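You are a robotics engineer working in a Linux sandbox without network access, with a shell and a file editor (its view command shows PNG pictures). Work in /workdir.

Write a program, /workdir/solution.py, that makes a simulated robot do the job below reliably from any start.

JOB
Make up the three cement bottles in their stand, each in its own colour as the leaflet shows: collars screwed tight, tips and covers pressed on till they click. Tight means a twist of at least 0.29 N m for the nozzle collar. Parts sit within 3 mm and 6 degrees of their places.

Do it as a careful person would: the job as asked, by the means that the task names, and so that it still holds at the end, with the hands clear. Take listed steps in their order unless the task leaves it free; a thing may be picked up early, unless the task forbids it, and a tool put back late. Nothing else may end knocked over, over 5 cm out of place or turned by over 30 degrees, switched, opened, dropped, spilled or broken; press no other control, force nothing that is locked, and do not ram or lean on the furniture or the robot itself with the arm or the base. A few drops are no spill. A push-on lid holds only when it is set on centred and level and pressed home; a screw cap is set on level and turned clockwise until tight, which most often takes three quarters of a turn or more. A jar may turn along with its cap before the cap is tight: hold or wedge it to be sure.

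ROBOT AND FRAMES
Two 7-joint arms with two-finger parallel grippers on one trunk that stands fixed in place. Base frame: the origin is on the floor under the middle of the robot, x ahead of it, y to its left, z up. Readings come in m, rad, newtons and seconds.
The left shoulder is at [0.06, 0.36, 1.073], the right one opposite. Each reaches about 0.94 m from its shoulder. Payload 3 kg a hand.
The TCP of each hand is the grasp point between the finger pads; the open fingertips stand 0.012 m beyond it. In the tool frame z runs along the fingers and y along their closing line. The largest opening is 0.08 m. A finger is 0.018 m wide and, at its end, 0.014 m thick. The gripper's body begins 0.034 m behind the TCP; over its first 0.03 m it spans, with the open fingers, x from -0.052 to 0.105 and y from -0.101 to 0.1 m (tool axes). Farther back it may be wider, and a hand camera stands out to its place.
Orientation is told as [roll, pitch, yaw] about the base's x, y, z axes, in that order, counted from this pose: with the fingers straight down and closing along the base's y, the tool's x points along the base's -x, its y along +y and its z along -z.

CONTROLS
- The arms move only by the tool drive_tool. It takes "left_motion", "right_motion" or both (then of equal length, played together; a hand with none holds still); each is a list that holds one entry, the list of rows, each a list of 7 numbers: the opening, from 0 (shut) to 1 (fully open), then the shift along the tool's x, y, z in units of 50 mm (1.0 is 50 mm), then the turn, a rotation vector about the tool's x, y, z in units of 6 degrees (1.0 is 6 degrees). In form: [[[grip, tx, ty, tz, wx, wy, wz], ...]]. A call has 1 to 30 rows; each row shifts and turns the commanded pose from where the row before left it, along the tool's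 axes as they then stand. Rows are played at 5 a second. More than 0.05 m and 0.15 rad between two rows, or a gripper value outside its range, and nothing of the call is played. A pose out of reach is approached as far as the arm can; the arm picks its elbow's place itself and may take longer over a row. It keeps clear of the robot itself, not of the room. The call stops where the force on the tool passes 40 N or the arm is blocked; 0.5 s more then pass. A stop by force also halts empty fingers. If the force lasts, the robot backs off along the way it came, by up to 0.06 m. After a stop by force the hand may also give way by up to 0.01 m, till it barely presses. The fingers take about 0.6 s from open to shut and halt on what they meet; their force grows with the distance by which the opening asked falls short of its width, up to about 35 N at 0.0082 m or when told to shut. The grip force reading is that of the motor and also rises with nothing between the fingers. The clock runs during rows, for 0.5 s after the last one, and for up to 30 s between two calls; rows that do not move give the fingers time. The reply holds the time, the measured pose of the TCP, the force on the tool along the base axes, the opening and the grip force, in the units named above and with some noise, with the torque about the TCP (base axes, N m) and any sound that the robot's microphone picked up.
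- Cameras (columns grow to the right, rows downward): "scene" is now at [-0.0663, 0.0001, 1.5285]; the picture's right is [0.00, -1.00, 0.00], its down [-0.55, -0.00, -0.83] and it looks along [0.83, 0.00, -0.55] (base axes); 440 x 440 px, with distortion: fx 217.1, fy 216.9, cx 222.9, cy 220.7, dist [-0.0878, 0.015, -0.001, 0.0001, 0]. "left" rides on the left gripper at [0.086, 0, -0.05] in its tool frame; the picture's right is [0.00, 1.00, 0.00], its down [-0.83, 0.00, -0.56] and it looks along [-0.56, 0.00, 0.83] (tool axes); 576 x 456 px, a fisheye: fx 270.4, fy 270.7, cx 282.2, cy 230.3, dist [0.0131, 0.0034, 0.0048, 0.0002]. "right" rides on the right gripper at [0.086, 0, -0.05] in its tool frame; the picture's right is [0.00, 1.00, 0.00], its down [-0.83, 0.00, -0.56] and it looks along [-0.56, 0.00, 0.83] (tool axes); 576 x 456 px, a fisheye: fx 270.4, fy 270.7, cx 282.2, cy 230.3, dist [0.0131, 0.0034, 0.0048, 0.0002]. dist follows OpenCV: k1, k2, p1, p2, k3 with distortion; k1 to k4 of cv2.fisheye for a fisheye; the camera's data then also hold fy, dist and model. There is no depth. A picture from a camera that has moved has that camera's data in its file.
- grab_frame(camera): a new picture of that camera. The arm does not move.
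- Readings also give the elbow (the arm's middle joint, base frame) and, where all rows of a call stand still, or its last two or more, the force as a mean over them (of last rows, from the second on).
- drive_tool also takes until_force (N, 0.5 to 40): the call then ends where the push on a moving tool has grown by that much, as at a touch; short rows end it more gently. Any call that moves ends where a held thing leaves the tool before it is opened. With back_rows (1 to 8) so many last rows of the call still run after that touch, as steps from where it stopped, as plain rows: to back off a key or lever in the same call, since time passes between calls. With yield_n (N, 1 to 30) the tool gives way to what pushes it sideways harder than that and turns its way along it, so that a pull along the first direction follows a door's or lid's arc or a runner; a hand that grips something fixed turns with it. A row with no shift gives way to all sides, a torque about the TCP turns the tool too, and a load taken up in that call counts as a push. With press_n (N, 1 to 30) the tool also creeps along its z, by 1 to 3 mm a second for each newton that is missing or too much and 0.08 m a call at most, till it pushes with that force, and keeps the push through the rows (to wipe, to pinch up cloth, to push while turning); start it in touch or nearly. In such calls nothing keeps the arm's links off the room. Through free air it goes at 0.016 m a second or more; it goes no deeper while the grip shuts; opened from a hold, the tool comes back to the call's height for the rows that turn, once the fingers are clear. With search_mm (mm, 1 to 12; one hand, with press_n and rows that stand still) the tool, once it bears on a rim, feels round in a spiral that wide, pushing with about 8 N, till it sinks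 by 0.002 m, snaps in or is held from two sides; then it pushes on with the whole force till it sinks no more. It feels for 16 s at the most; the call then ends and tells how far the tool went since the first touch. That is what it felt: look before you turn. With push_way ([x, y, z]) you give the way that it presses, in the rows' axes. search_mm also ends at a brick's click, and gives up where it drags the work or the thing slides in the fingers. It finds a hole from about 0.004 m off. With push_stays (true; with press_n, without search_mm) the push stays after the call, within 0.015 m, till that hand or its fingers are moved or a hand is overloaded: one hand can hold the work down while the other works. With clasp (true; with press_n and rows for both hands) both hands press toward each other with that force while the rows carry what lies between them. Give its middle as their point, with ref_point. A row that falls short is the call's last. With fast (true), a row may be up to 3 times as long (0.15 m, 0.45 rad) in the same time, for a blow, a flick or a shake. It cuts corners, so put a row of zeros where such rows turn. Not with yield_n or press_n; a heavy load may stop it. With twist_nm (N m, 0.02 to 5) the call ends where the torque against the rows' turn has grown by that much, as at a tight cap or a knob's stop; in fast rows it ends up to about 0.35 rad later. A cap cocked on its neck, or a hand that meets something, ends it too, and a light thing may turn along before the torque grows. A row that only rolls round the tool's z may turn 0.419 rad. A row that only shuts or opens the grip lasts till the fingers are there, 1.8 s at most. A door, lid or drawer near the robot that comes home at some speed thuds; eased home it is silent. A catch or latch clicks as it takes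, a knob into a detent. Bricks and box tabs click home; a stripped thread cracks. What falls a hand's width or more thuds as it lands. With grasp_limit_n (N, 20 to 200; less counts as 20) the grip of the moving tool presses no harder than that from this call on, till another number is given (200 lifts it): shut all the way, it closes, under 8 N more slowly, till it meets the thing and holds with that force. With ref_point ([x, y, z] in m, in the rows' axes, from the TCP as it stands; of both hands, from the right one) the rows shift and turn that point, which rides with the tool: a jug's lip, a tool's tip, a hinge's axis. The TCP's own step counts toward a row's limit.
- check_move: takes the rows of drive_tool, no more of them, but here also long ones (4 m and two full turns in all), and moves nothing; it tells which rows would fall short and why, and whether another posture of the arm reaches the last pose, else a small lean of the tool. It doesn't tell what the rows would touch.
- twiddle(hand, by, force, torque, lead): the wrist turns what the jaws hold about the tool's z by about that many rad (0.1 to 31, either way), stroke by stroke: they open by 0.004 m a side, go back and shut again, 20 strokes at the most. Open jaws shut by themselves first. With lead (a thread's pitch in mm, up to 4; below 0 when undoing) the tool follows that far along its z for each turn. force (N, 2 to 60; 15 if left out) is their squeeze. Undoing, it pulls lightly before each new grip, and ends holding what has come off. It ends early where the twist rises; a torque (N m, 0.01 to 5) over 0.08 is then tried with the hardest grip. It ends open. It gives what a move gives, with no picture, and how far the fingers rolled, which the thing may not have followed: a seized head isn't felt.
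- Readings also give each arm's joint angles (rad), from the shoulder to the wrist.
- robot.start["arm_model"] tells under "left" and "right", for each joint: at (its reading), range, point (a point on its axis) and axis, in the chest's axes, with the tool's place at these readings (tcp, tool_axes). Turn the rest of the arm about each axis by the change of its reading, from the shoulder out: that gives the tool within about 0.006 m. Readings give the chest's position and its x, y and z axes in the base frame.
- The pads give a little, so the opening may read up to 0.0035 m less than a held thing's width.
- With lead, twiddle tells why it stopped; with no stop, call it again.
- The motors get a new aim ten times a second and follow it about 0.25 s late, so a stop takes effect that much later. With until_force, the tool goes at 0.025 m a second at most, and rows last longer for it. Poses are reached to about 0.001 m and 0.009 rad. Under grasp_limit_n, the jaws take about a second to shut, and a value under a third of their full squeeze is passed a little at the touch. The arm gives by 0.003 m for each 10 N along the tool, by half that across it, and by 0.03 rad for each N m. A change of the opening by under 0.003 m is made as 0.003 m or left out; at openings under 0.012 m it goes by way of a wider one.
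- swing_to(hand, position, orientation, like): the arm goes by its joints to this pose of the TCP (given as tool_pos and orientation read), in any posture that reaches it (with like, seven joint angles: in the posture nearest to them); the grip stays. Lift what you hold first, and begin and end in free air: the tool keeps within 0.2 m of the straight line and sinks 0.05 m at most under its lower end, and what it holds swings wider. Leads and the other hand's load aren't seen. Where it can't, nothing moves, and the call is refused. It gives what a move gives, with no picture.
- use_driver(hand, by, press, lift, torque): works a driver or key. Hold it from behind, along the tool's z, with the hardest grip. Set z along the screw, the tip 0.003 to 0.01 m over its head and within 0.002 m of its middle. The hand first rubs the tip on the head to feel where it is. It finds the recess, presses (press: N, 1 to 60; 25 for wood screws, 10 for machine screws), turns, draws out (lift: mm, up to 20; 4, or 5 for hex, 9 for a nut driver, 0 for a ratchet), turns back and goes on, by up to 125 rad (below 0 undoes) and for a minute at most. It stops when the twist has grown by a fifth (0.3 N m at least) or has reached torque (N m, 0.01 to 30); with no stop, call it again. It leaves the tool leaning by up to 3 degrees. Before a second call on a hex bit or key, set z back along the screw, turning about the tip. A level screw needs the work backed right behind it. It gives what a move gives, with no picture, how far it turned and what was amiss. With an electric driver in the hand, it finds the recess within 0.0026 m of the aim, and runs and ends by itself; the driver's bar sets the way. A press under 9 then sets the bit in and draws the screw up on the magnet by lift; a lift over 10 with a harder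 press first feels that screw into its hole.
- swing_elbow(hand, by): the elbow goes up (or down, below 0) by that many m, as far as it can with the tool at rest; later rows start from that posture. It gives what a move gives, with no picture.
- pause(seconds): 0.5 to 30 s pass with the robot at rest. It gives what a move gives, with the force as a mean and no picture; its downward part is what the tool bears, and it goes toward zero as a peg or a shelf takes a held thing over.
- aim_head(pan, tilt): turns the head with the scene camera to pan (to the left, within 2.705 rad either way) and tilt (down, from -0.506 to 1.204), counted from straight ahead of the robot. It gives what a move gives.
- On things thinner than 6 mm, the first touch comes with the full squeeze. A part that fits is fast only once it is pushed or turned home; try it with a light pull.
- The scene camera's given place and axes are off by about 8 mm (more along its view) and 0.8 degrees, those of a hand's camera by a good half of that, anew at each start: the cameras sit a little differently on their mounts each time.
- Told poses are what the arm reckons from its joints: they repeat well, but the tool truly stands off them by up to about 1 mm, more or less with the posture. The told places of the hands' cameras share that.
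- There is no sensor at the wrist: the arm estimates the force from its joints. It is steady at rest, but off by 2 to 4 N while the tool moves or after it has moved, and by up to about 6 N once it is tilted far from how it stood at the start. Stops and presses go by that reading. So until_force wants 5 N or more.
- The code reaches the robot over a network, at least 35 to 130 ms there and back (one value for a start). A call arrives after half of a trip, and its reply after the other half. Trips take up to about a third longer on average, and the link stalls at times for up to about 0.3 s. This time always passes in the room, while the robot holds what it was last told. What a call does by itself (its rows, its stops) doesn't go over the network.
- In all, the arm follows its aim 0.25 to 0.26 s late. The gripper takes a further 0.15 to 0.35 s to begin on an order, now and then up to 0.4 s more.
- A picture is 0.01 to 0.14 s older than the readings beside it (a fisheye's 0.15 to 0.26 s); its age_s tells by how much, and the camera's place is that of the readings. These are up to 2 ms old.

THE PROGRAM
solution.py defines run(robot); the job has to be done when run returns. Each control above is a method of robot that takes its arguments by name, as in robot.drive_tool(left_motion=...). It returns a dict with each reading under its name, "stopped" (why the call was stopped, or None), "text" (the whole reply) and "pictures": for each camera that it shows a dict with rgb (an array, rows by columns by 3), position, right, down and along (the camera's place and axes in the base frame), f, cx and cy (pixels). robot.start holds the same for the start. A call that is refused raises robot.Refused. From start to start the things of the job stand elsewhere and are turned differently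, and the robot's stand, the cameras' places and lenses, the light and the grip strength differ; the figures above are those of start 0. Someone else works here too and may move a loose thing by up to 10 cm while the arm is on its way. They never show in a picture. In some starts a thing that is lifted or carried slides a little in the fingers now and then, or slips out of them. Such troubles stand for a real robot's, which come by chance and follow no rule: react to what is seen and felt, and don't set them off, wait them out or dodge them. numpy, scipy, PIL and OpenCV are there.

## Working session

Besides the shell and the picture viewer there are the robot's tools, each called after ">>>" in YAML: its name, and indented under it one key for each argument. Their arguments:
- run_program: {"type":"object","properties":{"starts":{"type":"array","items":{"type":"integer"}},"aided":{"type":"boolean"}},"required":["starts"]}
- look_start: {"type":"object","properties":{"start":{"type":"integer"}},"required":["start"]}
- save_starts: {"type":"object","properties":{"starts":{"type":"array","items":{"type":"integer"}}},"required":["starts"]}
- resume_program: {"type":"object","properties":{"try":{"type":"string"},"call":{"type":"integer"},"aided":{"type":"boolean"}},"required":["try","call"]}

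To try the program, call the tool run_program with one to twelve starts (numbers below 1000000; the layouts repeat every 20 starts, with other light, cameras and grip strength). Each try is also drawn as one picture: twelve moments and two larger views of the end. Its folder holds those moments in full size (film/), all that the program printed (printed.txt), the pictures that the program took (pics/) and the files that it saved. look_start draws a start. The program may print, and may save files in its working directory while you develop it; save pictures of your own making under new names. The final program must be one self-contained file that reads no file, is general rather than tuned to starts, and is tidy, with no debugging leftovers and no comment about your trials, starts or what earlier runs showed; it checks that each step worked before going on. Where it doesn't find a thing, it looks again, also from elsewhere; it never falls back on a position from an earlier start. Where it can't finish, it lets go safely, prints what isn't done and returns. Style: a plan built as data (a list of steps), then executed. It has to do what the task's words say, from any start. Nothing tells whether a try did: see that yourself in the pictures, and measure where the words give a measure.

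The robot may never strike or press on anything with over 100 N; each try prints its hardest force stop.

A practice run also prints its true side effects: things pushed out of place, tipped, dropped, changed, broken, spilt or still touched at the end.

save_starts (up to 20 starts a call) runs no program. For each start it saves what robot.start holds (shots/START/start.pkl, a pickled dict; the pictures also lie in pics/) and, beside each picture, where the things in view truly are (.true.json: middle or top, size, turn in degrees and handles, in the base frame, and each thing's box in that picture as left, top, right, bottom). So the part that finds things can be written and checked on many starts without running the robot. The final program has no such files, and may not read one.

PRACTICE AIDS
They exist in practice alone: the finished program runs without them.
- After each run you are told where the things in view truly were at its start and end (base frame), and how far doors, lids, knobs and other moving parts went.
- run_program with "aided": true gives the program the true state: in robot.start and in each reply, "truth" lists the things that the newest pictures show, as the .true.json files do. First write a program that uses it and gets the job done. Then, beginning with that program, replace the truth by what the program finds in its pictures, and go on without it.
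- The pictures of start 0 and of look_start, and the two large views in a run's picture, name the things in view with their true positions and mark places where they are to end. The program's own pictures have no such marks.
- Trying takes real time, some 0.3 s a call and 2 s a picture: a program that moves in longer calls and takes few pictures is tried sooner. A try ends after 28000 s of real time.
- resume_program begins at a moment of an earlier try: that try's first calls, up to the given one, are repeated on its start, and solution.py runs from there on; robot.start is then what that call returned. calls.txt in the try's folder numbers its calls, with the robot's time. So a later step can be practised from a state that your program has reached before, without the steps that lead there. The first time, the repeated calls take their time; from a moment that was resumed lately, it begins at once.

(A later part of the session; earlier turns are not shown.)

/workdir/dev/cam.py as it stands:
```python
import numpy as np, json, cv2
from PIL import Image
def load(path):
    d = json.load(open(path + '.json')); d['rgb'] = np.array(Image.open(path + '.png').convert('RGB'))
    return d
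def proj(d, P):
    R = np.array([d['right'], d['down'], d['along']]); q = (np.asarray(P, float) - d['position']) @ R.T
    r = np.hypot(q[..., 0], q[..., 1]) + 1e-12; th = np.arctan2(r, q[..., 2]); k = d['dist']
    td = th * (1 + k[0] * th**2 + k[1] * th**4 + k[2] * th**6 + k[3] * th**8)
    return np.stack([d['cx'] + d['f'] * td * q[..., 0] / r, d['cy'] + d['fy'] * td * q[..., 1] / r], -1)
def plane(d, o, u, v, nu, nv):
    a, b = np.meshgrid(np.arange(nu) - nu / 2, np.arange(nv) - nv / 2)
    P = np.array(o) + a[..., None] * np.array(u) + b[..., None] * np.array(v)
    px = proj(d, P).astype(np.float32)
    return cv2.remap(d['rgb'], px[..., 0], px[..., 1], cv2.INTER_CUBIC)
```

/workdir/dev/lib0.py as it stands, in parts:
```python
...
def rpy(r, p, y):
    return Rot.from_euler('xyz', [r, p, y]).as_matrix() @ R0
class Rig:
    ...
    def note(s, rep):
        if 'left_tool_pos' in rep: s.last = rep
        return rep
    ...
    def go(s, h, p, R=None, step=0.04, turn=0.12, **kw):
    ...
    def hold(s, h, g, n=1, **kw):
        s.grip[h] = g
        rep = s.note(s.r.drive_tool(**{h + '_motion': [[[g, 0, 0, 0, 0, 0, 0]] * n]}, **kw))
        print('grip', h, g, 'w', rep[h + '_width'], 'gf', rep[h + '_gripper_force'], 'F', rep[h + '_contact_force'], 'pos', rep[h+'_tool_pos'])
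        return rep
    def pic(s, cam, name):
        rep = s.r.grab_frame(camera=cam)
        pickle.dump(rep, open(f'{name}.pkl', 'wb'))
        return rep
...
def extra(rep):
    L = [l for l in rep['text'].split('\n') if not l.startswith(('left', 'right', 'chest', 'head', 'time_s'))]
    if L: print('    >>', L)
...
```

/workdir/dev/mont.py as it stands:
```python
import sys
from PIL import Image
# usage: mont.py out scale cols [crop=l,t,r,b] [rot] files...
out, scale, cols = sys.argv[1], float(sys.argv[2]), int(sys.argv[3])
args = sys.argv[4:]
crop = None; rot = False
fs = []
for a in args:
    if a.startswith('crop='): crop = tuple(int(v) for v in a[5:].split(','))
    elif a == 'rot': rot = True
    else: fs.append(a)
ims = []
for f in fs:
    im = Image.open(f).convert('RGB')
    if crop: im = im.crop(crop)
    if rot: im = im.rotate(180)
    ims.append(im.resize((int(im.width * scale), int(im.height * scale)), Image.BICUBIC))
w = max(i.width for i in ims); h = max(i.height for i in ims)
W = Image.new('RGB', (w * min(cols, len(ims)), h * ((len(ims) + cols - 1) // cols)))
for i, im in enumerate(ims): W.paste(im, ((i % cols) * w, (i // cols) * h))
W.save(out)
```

```bash
cd /workdir; cut -c1-200 runs/007_start0/printed.txt | head -40
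```

```text
  pos [0.7551, -0.0198, 0.8209] [-0.005, -0.005, -0.002] F [1.1, -3.4, 7.0] T [-0.21, 0.29, -0.1] w 0.0256 t 60.4
    T yellow-bande [0.755, -0.02, 0.772] y-90.0 t1; nozzle colla [0.755, -0.02, 0.823] y-90.0 t1; bottle stand [0.755, 0.055, 0.742] y-90.0 t0
  pos [0.7548, -0.0191, 0.8201] [-0.005, -0.002, -1.675] F [-1.0, -2.8, 8.2] T [-0.03, 0.53, 0.02] w 0.0256 t 62.6
    T yellow-bande [0.756, -0.019, 0.772] y-92.0 t0; nozzle colla [0.755, -0.019, 0.822] y174.0 t1; bottle stand [0.755, 0.055, 0.742] y-90.0 t0
grip right 0.45 w 0.0356 gf 0.1 F [1.0, -1.6, -0.7] pos [0.7552, -0.019, 0.8195]
go right [ 0.755  -0.02    0.8201] err [-0.4 -1.1 -4.6] [ 0.15 -0.49  0.11] stop None F [-0.1, -1.4, 1.4] T [-0.06, 0.03, -0.02] w 0.0356 t 67.8
go right [ 0.755  -0.02    0.8181] err [-0.3  0.1 -0.9] [ 0.08 -0.08 -0.11] stop None F [-0.9, -1.8, 1.8] T [0.06, -0.02, 0.17] w 0.0356 t 71.3
go right [ 0.755  -0.02    0.8181] err [-0.3  0.3  0.5] [ 0.08 -0.08 -0.4 ] stop None F [-0.7, -1.4, 1.6] T [0.0, -0.16, 0.08] w 0.0356 t 72.1
grip right 0.0 w 0.0256 gf 34.9 F [-0.6, -1.4, 2.1] pos [0.7555, -0.0198, 0.819]
  pos [0.7569, -0.019, 0.8184] [-0.004, 0.001, 2.4] F [-4.6, -5.2, 25.4] T [-0.35, 0.28, -0.08] w 0.0252 t 74.7
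    T yellow-bande [0.756, -0.019, 0.772] y-92.0 t0; nozzle colla [0.756, -0.019, 0.822] y174.0 t0; bottle stand [0.755, 0.055, 0.742] y-90.0 t0
  pos [0.7566, -0.0192, 0.818] [-0.004, 0.0, 1.557] F [-6.6, -5.8, 24.7] T [-0.08, 0.31, 0.11] w 0.0252 t 77.0
    T yellow-bande [0.756, -0.019, 0.772] y-93.0 t0; nozzle colla [0.757, -0.019, 0.821] y126.0 t0; bottle stand [0.755, 0.055, 0.742] y-90.0 t0
  pos [0.7565, -0.0186, 0.8179] [0.003, -0.005, 0.72] F [-6.2, -4.5, 24.5] T [-0.21, 0.21, 0.18] w 0.0252 t 79.2
    T yellow-bande [0.757, -0.019, 0.772] y-93.0 t1; nozzle colla [0.757, -0.019, 0.821] y78.0 t1; bottle stand [0.755, 0.055, 0.742] y-90.0 t0
  pos [0.7568, -0.0187, 0.8176] [0.004, -0.004, -0.117] F [-5.1, -3.8, 24.7] T [-0.21, 0.49, 0.13] w 0.0252 t 81.4
    T yellow-bande [0.757, -0.019, 0.772] y-94.0 t1; nozzle colla [0.758, -0.019, 0.821] y30.0 t1; bottle stand [0.755, 0.055, 0.742] y-90.0 t0
  pos [0.7567, -0.0185, 0.8172] [0.002, -0.002, -0.95] F [-4.9, -3.9, 26.6] T [-0.52, 0.15, 0.1] w 0.0252 t 83.6
    T yellow-bande [0.757, -0.019, 0.772] y-94.0 t1; nozzle colla [0.757, -0.02, 0.82] y-18.0 t1; bottle stand [0.756, 0.055, 0.742] y-90.0 t0
  pos [0.7567, -0.0181, 0.8168] [0.004, 0.004, -1.785] F [-3.3, -3.7, 23.5] T [-0.09, 0.56, -0.12] w 0.0252 t 85.8
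    T yellow-bande [0.757, -0.019, 0.772] y-95.0 t0; nozzle colla [0.757, -0.019, 0.82] y-66.0 t0; bottle stand [0.756, 0.055, 0.742] y-90.0 t0
grip right 0.45 w 0.0456 gf 0.1 F [1.2, -1.4, 0.5] pos [0.7553, -0.019, 0.8012]
go right [ 0.755  -0.02    0.8168] err [ 0.4 -0.7 -0.8] [-0.03  0.11  0.52] stop None F [1.4, -1.3, 1.7] T [-0.05, 0.25, 0.04] w 0.036 t 91.2
go right [ 0.755  -0.02    0.8148] err [-0.2 -0.2 -0.2] [-0.22  0.36  0.  ] stop None F [0.4, -1.5, -0.1] T [-0.08, 0.07, 0.0] w 0.036 t 94.7
go right [ 0.755  -0.02    0.8148] err [-0.4 -0.1  0. ] [ 0.37 -0.19 -0.23] stop None F [0.6, -1.1, 0.0] T [-0.13, 0.09, 0.06] w 0.036 t 95.5
grip right 0.0 w 0.0252 gf 34.7 F [0.7, -1.0, -0.1] pos [0.7548, -0.02, 0.8148]
  pos [0.7563, -0.0189, 0.8141] [-0.01, 0.002, 2.396] F [-4.4, -3.0, 24.9] T [-0.35, 0.32, 0.1] w 0.0252 t 98.2
    T yellow-bande [0.757, -0.019, 0.772] y-85.0 t0; nozzle colla [0.757, -0.019, 0.82] y-56.0 t1; bottle stand [0.756, 0.055, 0.742] y-90.0 t0
  pos [0.7564, -0.0189, 0.8138] [-0.009, -0.007, 1.56] F [-6.2, -2.6, 23.6] T [-0.36, 0.06, 0.05] w 0.0252 t 100.4
    T yellow-bande [0.757, -0.019, 0.772] y-86.0 t0; nozzle colla [0.757, -0.019, 0.82] y-104.0 t1; bottle stand [0.756, 0.055, 0.742] y-90.0 t0
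  pos [0.7573, -0.0184, 0.8135] [-0.004, -0.016, 0.723] F [-4.3, -2.9, 24.8] T [-0.06, 0.25, 0.13] w 0.0252 t 102.6
    T yellow-bande [0.757, -0.019, 0.772] y-87.0 t1; nozzle colla [0.758, -0.019, 0.819] y-152.0 t0; bottle stand [0.756, 0.055, 0.742] y-90.0 t0
  pos [0.7572, -0.0188, 0.8131] [0.007, -0.017, -0.117] F [-4.1, -2.6, 25.9] T [-0.45, 0.24, 0.09] w 0.0252 t 104.8
    T yellow-bande [0.757, -0.019, 0.772] y-87.0 t1; nozzle colla [0.758, -0.019, 0.819] y160.0 t1; bottle stand [0.756, 0.055, 0.742] y-90.0 t0
  pos [0.7569, -0.0193, 0.8125] [0.012, -0.005, -0.956] F [-2.4, -4.7, 24.1] T [-0.26, 0.37, 0.04] w 0.0252 t 107.0
    T yellow-bande [0.757, -0.019, 0.772] y-88.0 t0; nozzle colla [0.757, -0.019, 0.819] y111.0 t1; bottle stand [0.756, 0.055, 0.742] y-90.0 t0
  pos [0.757, -0.0189, 0.8121] [0.009, 0.011, -1.792] F [-2.6, -2.9, 24.1] T [-0.24, 0.25, -0.2] w 0.0252 t 109.2
    T yellow-bande [0.757, -0.019, 0.772] y-89.0 t0; nozzle colla [0.757, -0.019, 0.818] y63.0 t0; bottle stand [0.756, 0.056, 0.742] y-90.0 t0
grip right 0.45 w 0.0336 gf 25.9 F [-1.6, 0.0, 12.0] pos [0.7565, -0.0193, 0.8038]
go right [ 0.755  -0.02    0.8121] err [-2.  -0.4 -6.4] [-0.18  0.18  0.11] stop None F [1.9, -1.2, 1.5] T [0.01, 0.37, -0.17] w 0.0356 t 114.4
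```

```bash
cd /workdir; cat dev/lib0.py > solution.py; cat >> solution.py <<'EOF'
def one(g, rep):
    t = {x['name'][:6]: x for x in g.r.grab_frame(camera='right')['truth'] if -0.1 < x['centre'][1] < 0.02 or 'stand' in x['name']}
    print(f"  {rep['right_tool_pos']} yaw {rep['right_orientation'][2]} F {rep['right_contact_force']} Tz {rep['right_wrist_torque'][2]} | bot {t['yellow']['yaw']} col {t['nozzle']['yaw']} z {t['nozzle']['centre']} st {t['bottle']['centre'][:2]}", rep['stopped'] or ''); extra(rep)
    return t
def run(robot):
    g = Rig(robot)
    rep = g.note(robot.drive_tool(right_motion=[[[0,0,0,0,0,0,0]]*5], press_n=8))
    rep = g.note(robot.drive_tool(right_motion=[[[0,0,0,0,0,0,2]]*8], press_n=8)); t = one(g, rep)
    for k in range(4):
        z = t['nozzle']['centre'][2] - 0.0015
        f = rep['right_contact_force'][2] - 1
        rep = g.note(robot.drive_tool(right_motion=[[[0,0,0,-f*0.0003/0.05,0,0,0],[0,0,0,0,0,0,0]]])); one(g, rep)
        g.hold('right', 0.45)
        g.go('right', [0.755,-0.02, z], rpy(0,0,0.3), turn=0.14)
        g.go('right', [0.755,-0.02, z], rpy(0,0,2.4), turn=0.14)
        g.go('right', [0.755,-0.02, z], rpy(0,0,2.4), turn=0.14)
        g.hold('right', 0.0)
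        N = 12 if k < 2 else 28
        rep = g.note(robot.drive_tool(right_motion=[[[0,0,0,0,0,0,0]]*3], press_n=N)); one(g, rep)
        for i in range(5 if k >= 2 else 2):
            rep = g.note(robot.drive_tool(right_motion=[[[0,0,0,0,0,0,1 if k>=2 else 2.5]]*8], press_n=N)); t = one(g, rep)
EOF
```

```text
(no output)
```

>>> resume_program:
  try: "003_start0"
  call: 43
  aided: true

```text
start 0: the program ran to its end; ended at 146 s after 67 calls; force stops 0; side effects: bottle yellow collar is still touched; picture: runs/008_start0/film.png
truly, at the start (base frame, m): blue-banded bottle middle [0.72, 0.385, 0.766], turned -90.0 degrees; green-banded bottle middle [0.81, 0.33, 0.766], turned -90.0 degrees; yellow-banded bottle middle [0.81, 0.435, 0.766], turned -90.0 degrees; nozzle collar middle [0.83, -0.305, 0.743], turned -90.0 degrees; dispensing tip middle [0.75, -0.235, 0.752], turned -90.0 degrees; tip cover middle [0.68, -0.285, 0.75], turned -90.0 degrees; nozzle collar middle [0.83, -0.185, 0.743], turned -90.0 degrees; dispensing tip middle [0.75, -0.285, 0.752], turned -90.0 degrees; tip cover middle [0.68, -0.235, 0.75], turned -90.0 degrees; nozzle collar middle [0.83, -0.245, 0.743], turned -90.0 degrees; dispensing tip middle [0.75, -0.185, 0.752], turned -90.0 degrees; tip cover middle [0.68, -0.185, 0.75], turned -90.0 degrees; bottle stand middle [0.755, 0.055, 0.742], turned -90.0 degrees; cement bottle board middle [0.75, 0.055, 0.73], turned -90.0 degrees
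truly, at the end (base frame, m): blue-banded bottle middle [0.756, 0.13, 0.772], turned -90.0 degrees; green-banded bottle middle [0.756, 0.055, 0.772], turned -90.0 degrees; yellow-banded bottle middle [0.758, -0.019, 0.772], turned -99.0 degrees; nozzle collar middle [0.83, -0.305, 0.743], turned -90.0 degrees; dispensing tip middle [0.75, -0.235, 0.752], turned -90.0 degrees; tip cover middle [0.68, -0.285, 0.75], turned -90.0 degrees; nozzle collar middle [0.83, -0.185, 0.743], turned -90.0 degrees; dispensing tip middle [0.75, -0.285, 0.752], turned -90.0 degrees; tip cover middle [0.68, -0.235, 0.75], turned -90.0 degrees; nozzle collar middle [0.758, -0.019, 0.815], turned -58.0 degrees; dispensing tip middle [0.75, -0.185, 0.752], turned -90.0 degrees; tip cover middle [0.68, -0.185, 0.75], turned -90.0 degrees; bottle stand middle [0.756, 0.055, 0.742], turned -90.0 degrees; cement bottle board middle [0.75, 0.055, 0.73], turned -90.0 degrees; leaflet middle [1.051, 0.056, 0.853], turned -87.0 degrees
.12 -0.04 -0.23] stop None F [0.8, -2.1, 0.5] T [0.1, 0.15, 0.06] w 0.0364 t 107.6
grip right 0.0 w 0.0252 gf 34.8 F [0.8, -1.9, 0.6] pos [0.7545, -0.02, 0.8175]
  [0.7561, -0.0193, 0.8166] yaw 2.396 F [-5.4, -4.5, 24.0] Tz 0.06 | bot -97.0 col 54.0 z [0.757, -0.02, 0.818] st [0.755, 0.055] 
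  [0.7571, -0.0185, 0.8162] yaw 1.566 F [-6.0, -3.9, 26.6] Tz -0.13 | bot -98.0 col 7.0 z [0.757, -0.02, 0.818] st [0.755, 0.055] 
  [0.7575, -0.0182, 0.8157] yaw 0.726 F [-2.7, -2.6, 28.4] Tz -0.14 | bot -99.0 col -41.0 z [0.757, -0.019, 0.818] st [0.756, 0.055] 
  [0.758, -0.0188, 0.8154] yaw -0.112 F [-4.3, -0.7, 28.3] Tz 0.1 | bot -100.0 col -89.0 z [0.757, -0.019, 0.817] st [0.756, 0.055] 
  [0.7577, -0.0192, 0.8149] yaw -0.948 F [-4.3, -3.4, 27.8] Tz -0.06 | bot -101.0 col -137.0 z [0.757, -0.019, 0.817] st [0.756, 0.055] 
  [0.757, -0.0189, 0.8145] yaw -1.784 F [-6.9, -5.8, 26.4] Tz 0.12 | bot -102.0 col 176.0 z [0.758, -0.018, 0.817] st [0.756, 0.055] 
  [0.7566, -0.0192, 0.8147] yaw -1.793 F [-1.5, -2.0, 13.7] Tz -0.02 | bot -102.0 col 175.0 z [0.757, -0.019, 0.817] st [0.756, 0.055] 
grip right 0.45 w 0.0364 gf 0.0 F [-0.4, -1.5, -1.6] pos [0.7566, -0.0192, 0.8152]
go right [ 0.755  -0.02    0.8155] err [ -1.3  -1.7 -10.9] [-0.06  0.58  0.29] stop None F [1.6, -0.6, 1.0] T [-0.01, 0.3, -0.09] w 0.0364 t 127.6
go right [ 0.755  -0.02    0.8155] err [-1.   0.9 -1.3] [-0.4  -0.02  0.11] stop None F [1.0, -2.0, -0.5] T [0.05, 0.13, -0.09] w 0.0364 t 131.1
go right [ 0.755  -0.02    0.8155] err [ 0.5 -0.1  0.7] [ 0.17 -0.15 -0.11] stop None F [0.3, -1.2, 0.1] T [-0.09, 0.22, -0.06] w 0.0364 t 131.9
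grip right 0.0 w 0.0248 gf 35.1 F [0.2, -1.3, 0.1] pos [0.7554, -0.0202, 0.8161]
  [0.7571, -0.0191, 0.815] yaw 2.398 F [-5.0, -3.4, 22.9] Tz -0.07 | bot -96.0 col -179.0 z [0.757, -0.019, 0.817] st [0.756, 0.055] 
  [0.7574, -0.0188, 0.8145] yaw 1.553 F [-7.4, -4.5, 28.0] Tz 0.03 | bot -96.0 col 133.0 z [0.758, -0.019, 0.816] st [0.756, 0.055] 
  [0.7576, -0.0192, 0.8141] yaw 0.719 F [-6.1, -4.8, 27.8] Tz -0.1 | bot -97.0 col 85.0 z [0.758, -0.019, 0.816] st [0.756, 0.055] 
  [0.7574, -0.0191, 0.8137] yaw -0.119 F [-5.8, -1.4, 27.5] Tz 0.07 | bot -97.0 col 37.0 z [0.758, -0.019, 0.816] st [0.756, 0.055] 
  [0.7574, -0.0188, 0.8134] yaw -0.957 F [-5.9, -4.3, 27.6] Tz -0.14 | bot -98.0 col -11.0 z [0.758, -0.02, 0.815] st [0.756, 0.055] 
  [0.7577, -0.0183, 0.8129] yaw -1.789 F [-2.1, -2.7, 28.1] Tz -0.06 | bot -99.0 col -58.0 z [0.758, -0.019, 0.815] st [0.756, 0.055]
```

```bash
cd /workdir; cut -c1-200 runs/008_start0/printed.txt | grep -v "^go\|^grip" | head -22
```

```text
  [0.7549, -0.0193, 0.82] yaw -1.677 F [-1.2, -2.8, 8.6] Tz -0.01 | bot -92.0 col 174.0 z [0.755, -0.019, 0.822] st [0.755, 0.055] 
  [0.7547, -0.0192, 0.8202] yaw -1.677 F [0.4, -3.2, 4.8] Tz -0.21 | bot -92.0 col 174.0 z [0.755, -0.019, 0.822] st [0.755, 0.055] 
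  [0.756, -0.019, 0.8208] yaw 2.403 F [-2.8, -2.9, 12.8] Tz -0.11 | bot -92.0 col 174.0 z [0.756, -0.019, 0.822] st [0.755, 0.055] 
  [0.7557, -0.019, 0.8202] yaw 0.307 F [-2.1, 0.1, 9.2] Tz 0.06 | bot -93.0 col 54.0 z [0.756, -0.019, 0.821] st [0.755, 0.055] 
  [0.7566, -0.0191, 0.8194] yaw -1.787 F [-1.2, -3.1, 12.4] Tz -0.06 | bot -95.0 col -66.0 z [0.757, -0.019, 0.82] st [0.755, 0.055] 
  [0.7562, -0.0191, 0.8195] yaw -1.787 F [2.0, -1.5, 6.7] Tz -0.14 | bot -95.0 col -66.0 z [0.756, -0.019, 0.82] st [0.755, 0.055] 
  [0.7557, -0.0198, 0.8179] yaw 2.395 F [-1.3, -1.7, 10.9] Tz -0.03 | bot -95.0 col -66.0 z [0.756, -0.02, 0.82] st [0.755, 0.055] 
  [0.7556, -0.0188, 0.817] yaw 0.305 F [-3.6, -0.7, 12.0] Tz -0.07 | bot -96.0 col 174.0 z [0.756, -0.019, 0.819] st [0.755, 0.055] 
  [0.7562, -0.0196, 0.8162] yaw -1.792 F [-2.1, -1.4, 12.8] Tz 0.09 | bot -97.0 col 54.0 z [0.757, -0.02, 0.819] st [0.755, 0.055] 
  [0.7559, -0.0199, 0.8163] yaw -1.792 F [0.5, 0.7, 7.3] Tz -0.09 | bot -97.0 col 54.0 z [0.756, -0.02, 0.819] st [0.755, 0.055] 
  [0.7561, -0.0193, 0.8166] yaw 2.396 F [-5.4, -4.5, 24.0] Tz 0.06 | bot -97.0 col 54.0 z [0.757, -0.02, 0.818] st [0.755, 0.055] 
  [0.7571, -0.0185, 0.8162] yaw 1.566 F [-6.0, -3.9, 26.6] Tz -0.13 | bot -98.0 col 7.0 z [0.757, -0.02, 0.818] st [0.755, 0.055] 
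  [0.7575, -0.0182, 0.8157] yaw 0.726 F [-2.7, -2.6, 28.4] Tz -0.14 | bot -99.0 col -41.0 z [0.757, -0.019, 0.818] st [0.756, 0.055] 
  [0.758, -0.0188, 0.8154] yaw -0.112 F [-4.3, -0.7, 28.3] Tz 0.1 | bot -100.0 col -89.0 z [0.757, -0.019, 0.817] st [0.756, 0.055] 
  [0.7577, -0.0192, 0.8149] yaw -0.948 F [-4.3, -3.4, 27.8] Tz -0.06 | bot -101.0 col -137.0 z [0.757, -0.019, 0.817] st [0.756, 0.055] 
  [0.757, -0.0189, 0.8145] yaw -1.784 F [-6.9, -5.8, 26.4] Tz 0.12 | bot -102.0 col 176.0 z [0.758, -0.018, 0.817] st [0.756, 0.055] 
  [0.7566, -0.0192, 0.8147] yaw -1.793 F [-1.5, -2.0, 13.7] Tz -0.02 | bot -102.0 col 175.0 z [0.757, -0.019, 0.817] st [0.756, 0.055] 
  [0.7571, -0.0191, 0.815] yaw 2.398 F [-5.0, -3.4, 22.9] Tz -0.07 | bot -96.0 col -179.0 z [0.757, -0.019, 0.817] st [0.756, 0.055] 
  [0.7574, -0.0188, 0.8145] yaw 1.553 F [-7.4, -4.5, 28.0] Tz 0.03 | bot -96.0 col 133.0 z [0.758, -0.019, 0.816] st [0.756, 0.055] 
  [0.7576, -0.0192, 0.8141] yaw 0.719 F [-6.1, -4.8, 27.8] Tz -0.1 | bot -97.0 col 85.0 z [0.758, -0.019, 0.816] st [0.756, 0.055] 
  [0.7574, -0.0191, 0.8137] yaw -0.119 F [-5.8, -1.4, 27.5] Tz 0.07 | bot -97.0 col 37.0 z [0.758, -0.019, 0.816] st [0.756, 0.055] 
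  [0.7574, -0.0188, 0.8134] yaw -0.957 F [-5.9, -4.3, 27.6] Tz -0.14 | bot -98.0 col -11.0 z [0.758, -0.02, 0.815] st [0.756, 0.055] 
```

```bash
cd /workdir; tail -3 runs/008_start0/calls.txt; cat >> dev/lib0.py <<'EOF'
def one(g, rep):
    t = {x['name'][:6]: x for x in g.r.grab_frame(camera='right')['truth'] if -0.1 < x['centre'][1] < 0.02 or 'stand' in x['name']}
    print(f"  {rep['right_tool_pos']} yaw {rep['right_orientation'][2]} F {rep['right_contact_force']} Tz {rep['right_wrist_torque'][2]} | bot {t['yellow']['yaw']} col {t['nozzle']['yaw']} z {t['nozzle']['centre']} st {t['bottle']['centre'][:2]}"); extra(rep)
    return t
EOF
cat dev/lib0.py > solution.py; cat >> solution.py <<'EOF'
def run(robot):
    g = Rig(robot)
    g.grip['right'] = 0
    for i in range(4):
        rep = g.note(robot.drive_tool(right_motion=[[[0,0,0,-0.004/0.05,0,0,0],[0,0,0,0,0,0,0]]])); t = one(g, rep)
    z = 0.8135
    g.hold('right', 0.45)
    g.go('right', [0.756,-0.02, z], rpy(0,0,0.3), turn=0.14)
    g.go('right', [0.756,-0.02, z], rpy(0,0,2.4), turn=0.14)
    g.go('right', [0.756,-0.02, z], rpy(0,0,2.4), turn=0.14)
    g.hold('right', 0.0)
    for i in range(3):
        rep = g.note(robot.drive_tool(right_motion=[[[0,0,0,0.004/0.05,0,0,0],[0,0,0,0,0,0,0]]])); t = one(g, rep)
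    for i in range(12):
        rep = g.note(robot.drive_tool(right_motion=[[[0,0,0,0.003/60/0.05*0.5,0,0,0.5]]*6])); t = one(g, rep)
EOF
```

```text
108 143.3 s grab_frame
109 145.4 s drive_tool
110 145.5 s grab_frame
```

>>> resume_program:
  try: "008_start0"
  call: 109
  aided: true

```text
start 0: the program ran to its end; ended at 185 s after 43 calls; force stops 0; side effects: bottle yellow collar is still touched; picture: runs/009_start0/film.png
truly, at the start (base frame, m): blue-banded bottle middle [0.72, 0.385, 0.766], turned -90.0 degrees; green-banded bottle middle [0.81, 0.33, 0.766], turned -90.0 degrees; yellow-banded bottle middle [0.81, 0.435, 0.766], turned -90.0 degrees; nozzle collar middle [0.83, -0.305, 0.743], turned -90.0 degrees; dispensing tip middle [0.75, -0.235, 0.752], turned -90.0 degrees; tip cover middle [0.68, -0.285, 0.75], turned -90.0 degrees; nozzle collar middle [0.83, -0.185, 0.743], turned -90.0 degrees; dispensing tip middle [0.75, -0.285, 0.752], turned -90.0 degrees; tip cover middle [0.68, -0.235, 0.75], turned -90.0 degrees; nozzle collar middle [0.83, -0.245, 0.743], turned -90.0 degrees; dispensing tip middle [0.75, -0.185, 0.752], turned -90.0 degrees; tip cover middle [0.68, -0.185, 0.75], turned -90.0 degrees; bottle stand middle [0.755, 0.055, 0.742], turned -90.0 degrees; cement bottle board middle [0.75, 0.055, 0.73], turned -90.0 degrees
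truly, at the end (base frame, m): blue-banded bottle middle [0.757, 0.13, 0.772], turned -90.0 degrees; green-banded bottle middle [0.756, 0.055, 0.772], turned -90.0 degrees; yellow-banded bottle middle [0.758, -0.019, 0.772], turned 68.0 degrees; nozzle collar middle [0.83, -0.305, 0.743], turned -90.0 degrees; dispensing tip middle [0.75, -0.235, 0.752], turned -90.0 degrees; tip cover middle [0.68, -0.285, 0.75], turned -90.0 degrees; nozzle collar middle [0.83, -0.185, 0.743], turned -90.0 degrees; dispensing tip middle [0.75, -0.285, 0.752], turned -90.0 degrees; tip cover middle [0.68, -0.235, 0.75], turned -90.0 degrees; nozzle collar middle [0.758, -0.019, 0.815], turned 86.0 degrees; dispensing tip middle [0.75, -0.185, 0.752], turned -90.0 degrees; tip cover middle [0.68, -0.185, 0.75], turned -90.0 degrees; bottle stand middle [0.757, 0.055, 0.742], turned -90.0 degrees; cement bottle board middle [0.75, 0.055, 0.73], turned -90.0 degrees; leaflet middle [1.051, 0.056, 0.853], turned -87.0 degrees
.8133]
go right [ 0.756  -0.02    0.8135] err [-1.1 -1.2 -3.4] [-0.14  0.08  0.23] stop None F [0.3, -0.6, 0.2] T [-0.16, 0.24, 0.09] w 0.036 t 154.6
go right [ 0.756  -0.02    0.8135] err [ 0.5  0.2 -0.2] [ 0.29 -0.03  0.29] stop None F [0.4, -1.9, -0.7] T [0.06, 0.29, 0.0] w 0.036 t 158.1
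go right [ 0.756  -0.02    0.8135] err [-0.5 -0.1 -0.3] [-0.2   0.03 -0.4 ] stop None F [0.6, -1.8, -0.3] T [0.15, 0.26, 0.14] w 0.036 t 158.9
grip right 0.0 w 0.0248 gf 35.1 F [0.6, -1.6, -0.2] pos [0.7555, -0.0201, 0.8133]
  [0.7558, -0.02, 0.813] yaw 2.393 F [-0.1, -1.9, 4.1] Tz 0.11 | bot -99.0 col -59.0 z [0.756, -0.02, 0.815] st [0.756, 0.055]
  [0.7562, -0.0195, 0.8127] yaw 2.391 F [-0.6, -2.3, 10.4] Tz 0.03 | bot -99.0 col -59.0 z [0.756, -0.02, 0.815] st [0.756, 0.055]
  [0.7568, -0.0192, 0.8125] yaw 2.391 F [-1.8, -2.2, 16.4] Tz 0.02 | bot -99.0 col -59.0 z [0.757, -0.02, 0.815] st [0.756, 0.055]
  [0.757, -0.0191, 0.8124] yaw 2.084 F [-1.2, -0.8, 16.7] Tz -0.17 | bot -100.0 col -76.0 z [0.757, -0.02, 0.815] st [0.756, 0.055]
  [0.7572, -0.0188, 0.8125] yaw 1.772 F [-0.2, -1.4, 17.4] Tz 0.02 | bot -112.0 col -94.0 z [0.757, -0.019, 0.815] st [0.756, 0.055]
  [0.7571, -0.0186, 0.8125] yaw 1.459 F [-3.1, -0.7, 16.5] Tz 0.23 | bot -130.0 col -112.0 z [0.757, -0.019, 0.815] st [0.757, 0.055]
  [0.7571, -0.0188, 0.8125] yaw 1.145 F [-3.8, -1.7, 15.6] Tz 0.09 | bot -148.0 col -130.0 z [0.757, -0.019, 0.815] st [0.757, 0.055]
  [0.7575, -0.019, 0.8125] yaw 0.822 F [0.2, -4.2, 14.9] Tz -0.1 | bot -166.0 col -149.0 z [0.758, -0.019, 0.815] st [0.757, 0.055]
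  [0.7572, -0.0188, 0.8125] yaw 0.511 F [-0.4, -1.7, 16.0] Tz 0.03 | bot 176.0 col -166.0 z [0.757, -0.019, 0.815] st [0.757, 0.055]
  [0.7572, -0.0187, 0.8125] yaw 0.199 F [-0.4, -3.6, 15.3] Tz -0.16 | bot 158.0 col 176.0 z [0.757, -0.019, 0.815] st [0.757, 0.055]
  [0.7573, -0.0185, 0.8125] yaw -0.114 F [1.1, -1.2, 14.9] Tz -0.13 | bot 140.0 col 158.0 z [0.758, -0.019, 0.815] st [0.757, 0.055]
  [0.7577, -0.0185, 0.8125] yaw -0.431 F [-2.0, -2.0, 15.2] Tz -0.01 | bot 122.0 col 140.0 z [0.758, -0.019, 0.815] st [0.757, 0.055]
  [0.7579, -0.018, 0.8125] yaw -0.744 F [-1.4, -1.1, 17.3] Tz 0.06 | bot 104.0 col 122.0 z [0.758, -0.018, 0.815] st [0.757, 0.055]
  [0.7581, -0.0184, 0.8125] yaw -1.056 F [-1.0, -2.2, 17.4] Tz 0.04 | bot 86.0 col 104.0 z [0.758, -0.019, 0.815] st [0.757, 0.055]
  [0.7581, -0.0187, 0.8124] yaw -1.371 F [-1.4, -2.1, 15.4] Tz -0.07 | bot 68.0 col 86.0 z [0.758, -0.019, 0.815] st [0.757, 0.055]
```

```bash
cd /workdir; cat dev/lib0.py > solution.py; cat >> solution.py <<'EOF'
def look(along, xhint):
    """tool orientation whose camera looks along 'along'"""
    z = np.array(along, float); z /= np.linalg.norm(z)
    x = np.array(xhint, float); x -= z * (x @ z); x /= np.linalg.norm(x)
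    return np.column_stack([x, np.cross(z, x), z])
def run(robot):
    g = Rig(robot)
    g.go('right', [0.55, -0.12, 0.95], rpy(0, 0, 0))
    g.go('left', [0.55, 0.25, 1.0], rpy(0, 0, -1.57))
    R = Rot.from_euler('x', -0.97).as_matrix() @ rpy(0, 0, -1.57)
    g.go('left', [0.55, 0.17, 1.03], R); g.pic('left', 'h0')
    g.go('right', [0.55, -0.08, 0.95], rpy(0, 0, 1.57)); g.pic('left', 'h1')
    g.go('right', [0.55, -0.08, 0.95], rpy(0, 0, -1.57)); g.pic('left', 'h2')
    g.go('right', [0.55, 0.05, 0.97], rpy(0, 0, -1.57)); g.pic('left', 'h3')
    g.go('right', [0.55, -0.05, 1.02], rpy(0, 0, -1.57))
    R2 = Rot.from_euler('x', 1.2).as_matrix() @ rpy(0, 0, 1.57)
    g.go('right', [0.55, -0.05, 1.02], rpy(0, 0, 0))
    g.go('right', [0.55, -0.05, 1.02], rpy(0, 0, 1.57))
    g.go('right', [0.55, 0.0, 1.0], R2); g.pic('left', 'h4')
    g.go('right', [0.55, 0.08, 0.99], R2); g.pic('left', 'h5')
    for h, p in (('right', [0.755, 0.13, 0.82]), ('right', [0.755, 0.055, 0.82])):
        rows = g.rows(h, np.array(p), rpy(0, 0, 0), n=1)
        print(robot.check_move(**{h + '_motion': [rows]})['text'])
EOF
```

```text
(no output)
```

>>> run_program:
  starts: [1]
  aided: true

```text
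start 1: the program ran to its end; ended at 29 s after 19 calls; force stops 0; side effects: none; picture: runs/010_start1/film.png
truly, at the start (base frame, m): blue-banded bottle middle [0.72, 0.385, 0.766], turned -90.0 degrees; green-banded bottle middle [0.81, 0.33, 0.766], turned -90.0 degrees; yellow-banded bottle middle [0.81, 0.435, 0.766], turned -90.0 degrees; nozzle collar middle [0.83, -0.305, 0.743], turned -90.0 degrees; dispensing tip middle [0.75, -0.235, 0.752], turned -90.0 degrees; tip cover middle [0.68, -0.285, 0.75], turned -90.0 degrees; nozzle collar middle [0.83, -0.185, 0.743], turned -90.0 degrees; dispensing tip middle [0.75, -0.285, 0.752], turned -90.0 degrees; tip cover middle [0.68, -0.235, 0.75], turned -90.0 degrees; nozzle collar middle [0.83, -0.245, 0.743], turned -90.0 degrees; dispensing tip middle [0.75, -0.185, 0.752], turned -90.0 degrees; tip cover middle [0.68, -0.185, 0.75], turned -90.0 degrees; bottle stand middle [0.755, 0.055, 0.742], turned -90.0 degrees; cement bottle board middle [0.75, 0.055, 0.73], turned -90.0 degrees
truly, at the end (base frame, m): blue-banded bottle middle [0.72, 0.385, 0.766], turned -90.0 degrees; green-banded bottle middle [0.81, 0.33, 0.766], turned -90.0 degrees; yellow-banded bottle middle [0.81, 0.435, 0.766], turned -90.0 degrees; nozzle collar middle [0.83, -0.305, 0.743], turned -90.0 degrees; dispensing tip middle [0.75, -0.235, 0.752], turned -90.0 degrees; tip cover middle [0.68, -0.285, 0.75], turned -90.0 degrees; nozzle collar middle [0.83, -0.185, 0.743], turned -90.0 degrees; dispensing tip middle [0.75, -0.285, 0.752], turned -90.0 degrees; tip cover middle [0.68, -0.235, 0.75], turned -90.0 degrees; nozzle collar middle [0.83, -0.245, 0.743], turned -90.0 degrees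; dispensing tip middle [0.75, -0.185, 0.752], turned -90.0 degrees; tip cover middle [0.68, -0.185, 0.75], turned -90.0 degrees; bottle stand middle [0.755, 0.055, 0.742], turned -90.0 degrees; cement bottle board middle [0.75, 0.055, 0.73], turned -90.0 degrees
go right [ 0.55 -0.12  0.95] err [-0.1  0.9 -0.5] [-0.11  0.    0.  ] stop None F [0.8, -0.6, 1.5] T [-0.15, 0.11, -0.22] w 0.0801 t 1.9
go left [0.55 0.25 1.  ] err [ 0.1 -0.3  0. ] [-0.11 -0.   -0.06] stop None F [1.2, 0.0, -0.3] T [-0.14, 0.09, -0.1] w 0.0801 t 5.5
go left [0.55 0.17 1.03] err [0.9 0.  0.4] [0.23 0.09 0.12] stop None F [0.8, 0.7, -1.1] T [0.02, 0.0, -0.22] w 0.0801 t 8.0
go right [ 0.55 -0.08  0.95] err [ 0.1 -0.2  0.2] [-0.    0.11  0.11] stop None F [2.0, -1.2, 1.0] T [0.06, 0.25, -0.09] w 0.0801 t 11.7
go right [ 0.55 -0.08  0.95] err [ 0.1 -0.7 -0.2] [-0.23 -0.29  0.17] stop None F [1.3, -0.3, 1.2] T [-0.09, 0.06, -0.11] w 0.0801 t 18.1
go right [0.55 0.05 0.97] err [-0.6  0.4  0.3] [ 0.29  0.17 -0.17] stop None F [1.8, -1.1, 0.3] T [0.16, 0.28, -0.15] w 0.0801 t 19.6
go right [ 0.55 -0.05  1.02] err [0.7 0.9 0.3] [-0.11  0.11 -0.17] stop None F [1.6, -0.5, -0.2] T [-0.08, 0.2, -0.01] w 0.0801 t 21.8
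go right [ 0.55 -0.05  1.02] err [-0.7 12.8 -0.1] [  0.13  -0.52 -81.99] stop stopped in row 3 (right hand): the arm was blocked; the commanded pose is now the measured one F [1.9, -1.8, 0.7] T [0.13, 0.27, -0.17] w 0.0801 t 23.8
go right [ 0.55 -0.05  1.02] err [-3.5 27.3  0.6] [   0.63   -0.36 -168.73] stop stopped in row 2 (right hand): the arm was blocked; the commanded pose is now the measured one F [1.1, -1.9, 0.6] T [0.12, 0.22, -0.12] w 0.0801 t 25.6
go right [0.55 0.   1.  ] err [ -3.4 -22.8  19.6] [  -8.24   91.43 -134.16] stop None F [2.4, -1.2, 3.0] T [0.13, 0.4, -0.03] w 0.0801 t 27.7
go right [0.55 0.08 0.99] err [  -3.3 -103.    29.5] [  -8.24   91.43 -134.16] stop None F [2.3, -1.2, 3.0] T [0.13, 0.39, -0.03] w 0.0801 t 28.7
right hand would fall short: row 1 (row 1: joint 7 at its end (1 is at the shoulder); short by 0.326 m and 1.257 rad; no clear posture reaches the last pose from here)
right hand would fall short: row 1 (row 1: joint 7 at its end (1 is at the shoulder); short by 0.299 m and 1.257 rad; no clear posture reaches the last pose from here; it does with the tool turned by [0.367, -0.367, 0.0] rad about the base axes)
```

```bash
cd /workdir; cut -c1-400 runs/010_start1/printed.txt; python3 dev/mont.py /tmp/a.png 1.1 3 rot $(ls runs/010_start1/pics/*left.png | tail -6)
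```

```text
go right [ 0.55 -0.12  0.95] err [-0.1  0.9 -0.5] [-0.11  0.    0.  ] stop None F [0.8, -0.6, 1.5] T [-0.15, 0.11, -0.22] w 0.0801 t 1.9
go left [0.55 0.25 1.  ] err [ 0.1 -0.3  0. ] [-0.11 -0.   -0.06] stop None F [1.2, 0.0, -0.3] T [-0.14, 0.09, -0.1] w 0.0801 t 5.5
go left [0.55 0.17 1.03] err [0.9 0.  0.4] [0.23 0.09 0.12] stop None F [0.8, 0.7, -1.1] T [0.02, 0.0, -0.22] w 0.0801 t 8.0
go right [ 0.55 -0.08  0.95] err [ 0.1 -0.2  0.2] [-0.    0.11  0.11] stop None F [2.0, -1.2, 1.0] T [0.06, 0.25, -0.09] w 0.0801 t 11.7
go right [ 0.55 -0.08  0.95] err [ 0.1 -0.7 -0.2] [-0.23 -0.29  0.17] stop None F [1.3, -0.3, 1.2] T [-0.09, 0.06, -0.11] w 0.0801 t 18.1
go right [0.55 0.05 0.97] err [-0.6  0.4  0.3] [ 0.29  0.17 -0.17] stop None F [1.8, -1.1, 0.3] T [0.16, 0.28, -0.15] w 0.0801 t 19.6
go right [ 0.55 -0.05  1.02] err [0.7 0.9 0.3] [-0.11  0.11 -0.17] stop None F [1.6, -0.5, -0.2] T [-0.08, 0.2, -0.01] w 0.0801 t 21.8
go right [ 0.55 -0.05  1.02] err [-0.7 12.8 -0.1] [  0.13  -0.52 -81.99] stop stopped in row 3 (right hand): the arm was blocked; the commanded pose is now the measured one F [1.9, -1.8, 0.7] T [0.13, 0.27, -0.17] w 0.0801 t 23.8
go right [ 0.55 -0.05  1.02] err [-3.5 27.3  0.6] [   0.63   -0.36 -168.73] stop stopped in row 2 (right hand): the arm was blocked; the commanded pose is now the measured one F [1.1, -1.9, 0.6] T [0.12, 0.22, -0.12] w 0.0801 t 25.6
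go right [0.55 0.   1.  ] err [ -3.4 -22.8  19.6] [  -8.24   91.43 -134.16] stop None F [2.4, -1.2, 3.0] T [0.13, 0.4, -0.03] w 0.0801 t 27.7
go right [0.55 0.08 0.99] err [  -3.3 -103.    29.5] [  -8.24   91.43 -134.16] stop None F [2.3, -1.2, 3.0] T [0.13, 0.39, -0.03] w 0.0801 t 28.7
right hand would fall short: row 1 (row 1: joint 7 at its end (1 is at the shoulder); short by 0.326 m and 1.257 rad; no clear posture reaches the last pose from here)
right hand would fall short: row 1 (row 1: joint 7 at its end (1 is at the shoulder); short by 0.299 m and 1.257 rad; no clear posture reaches the last pose from here; it does with the tool turned by [0.367, -0.367, 0.0] rad about the base axes)
```

View /tmp/a.png

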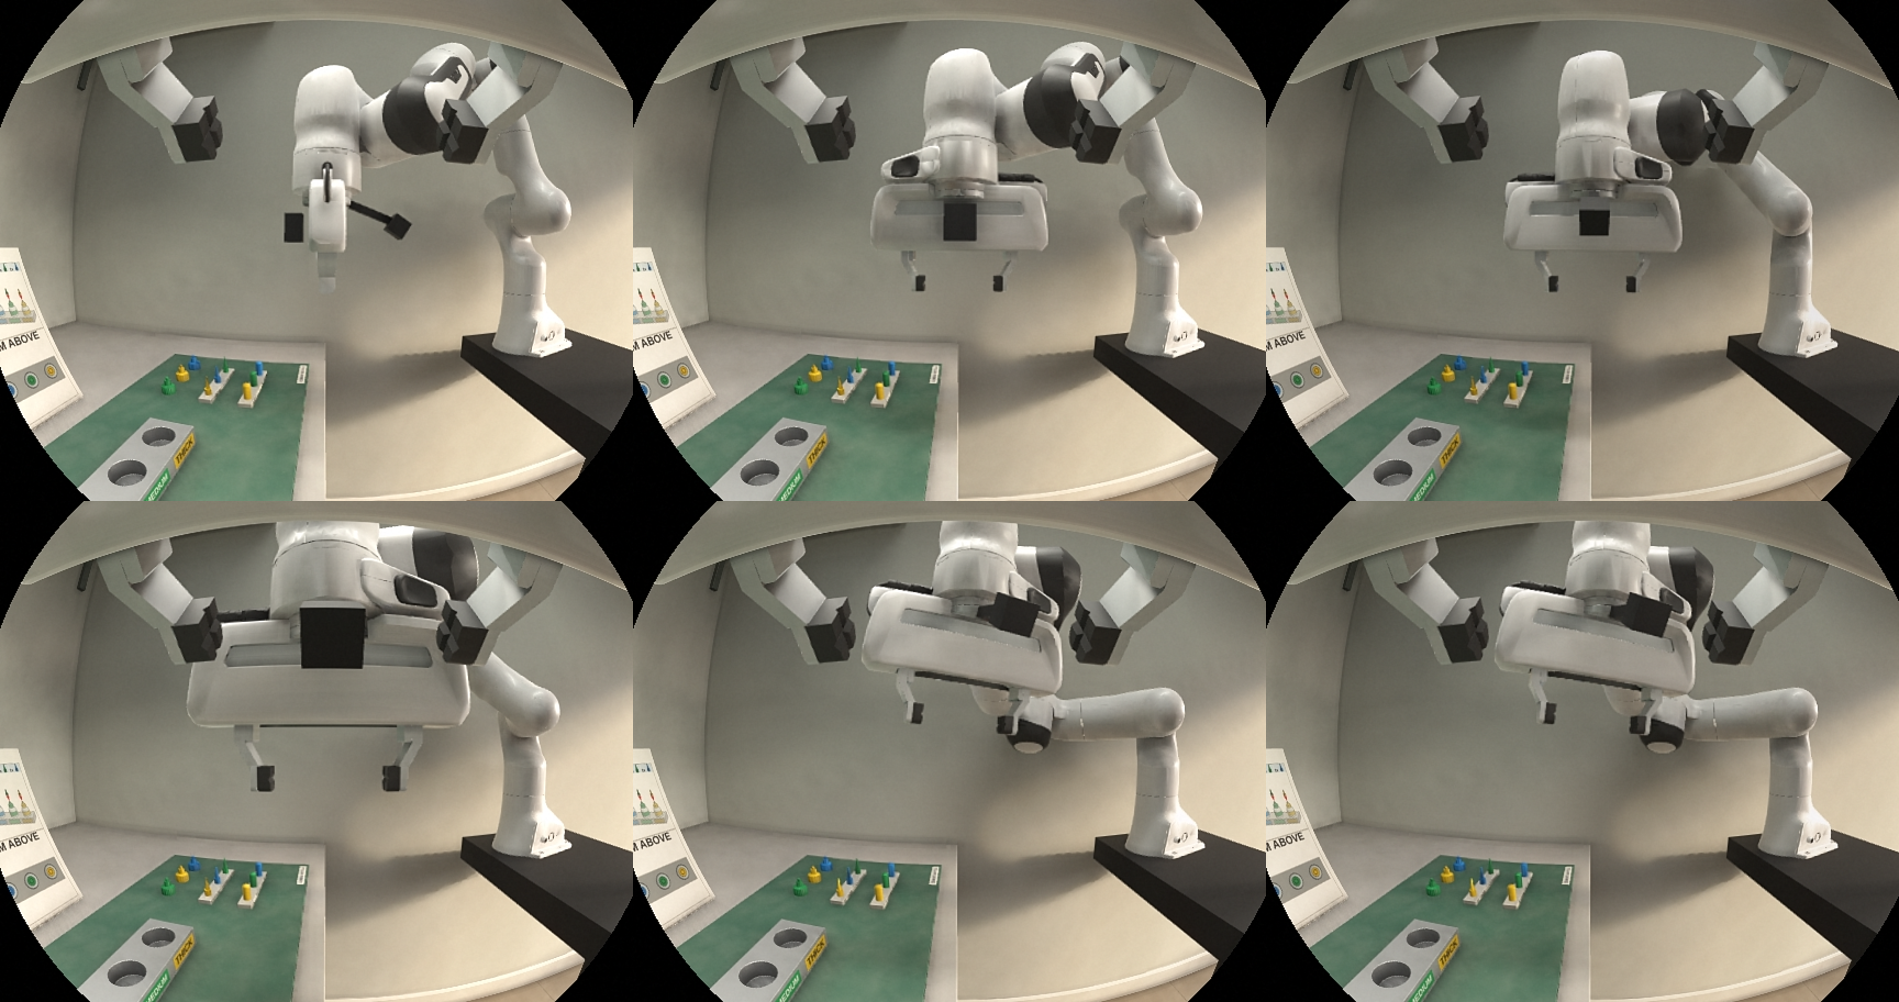

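```bash
cd /workdir; ls runs/010_start1/pics/*left.png; python3 -c "
import sys,glob; sys.path.insert(0,'dev')
from cam import *
F=sorted(glob.glob('runs/010_start1/pics/*left.png'))
d=load(F[-6][:-4])
s=0.0004
im=plane(d,[0.55,-0.12,1.05],[-s,0,0],[0,0,-s],750,750)
def grid(im):
    for k in range(-7,8):
        cv2.line(im,(375+k*50,0),(375+k*50,749),(255,0,0) if k==0 else (90,160,255),1)
        cv2.line(im,(0,625+ (k-5)*50),(749,625+(k-5)*50),(255,0,0) if k==5 else (90,160,255),1)
    return im
d=load(F[-3][:-4])
b=plane(d,[0.55,0.05,1.07],[-s,0,0],[0,0,-s],750,750)
Image.fromarray(np.hstack([grid(im),grid(b)])).save('/tmp/a.png')
"
```

```text
runs/010_start1/pics/000_left.png
runs/010_start1/pics/005_left.png
runs/010_start1/pics/008_left.png
runs/010_start1/pics/011_left.png
runs/010_start1/pics/013_left.png
runs/010_start1/pics/019_left.png
runs/010_start1/pics/021_left.png
```

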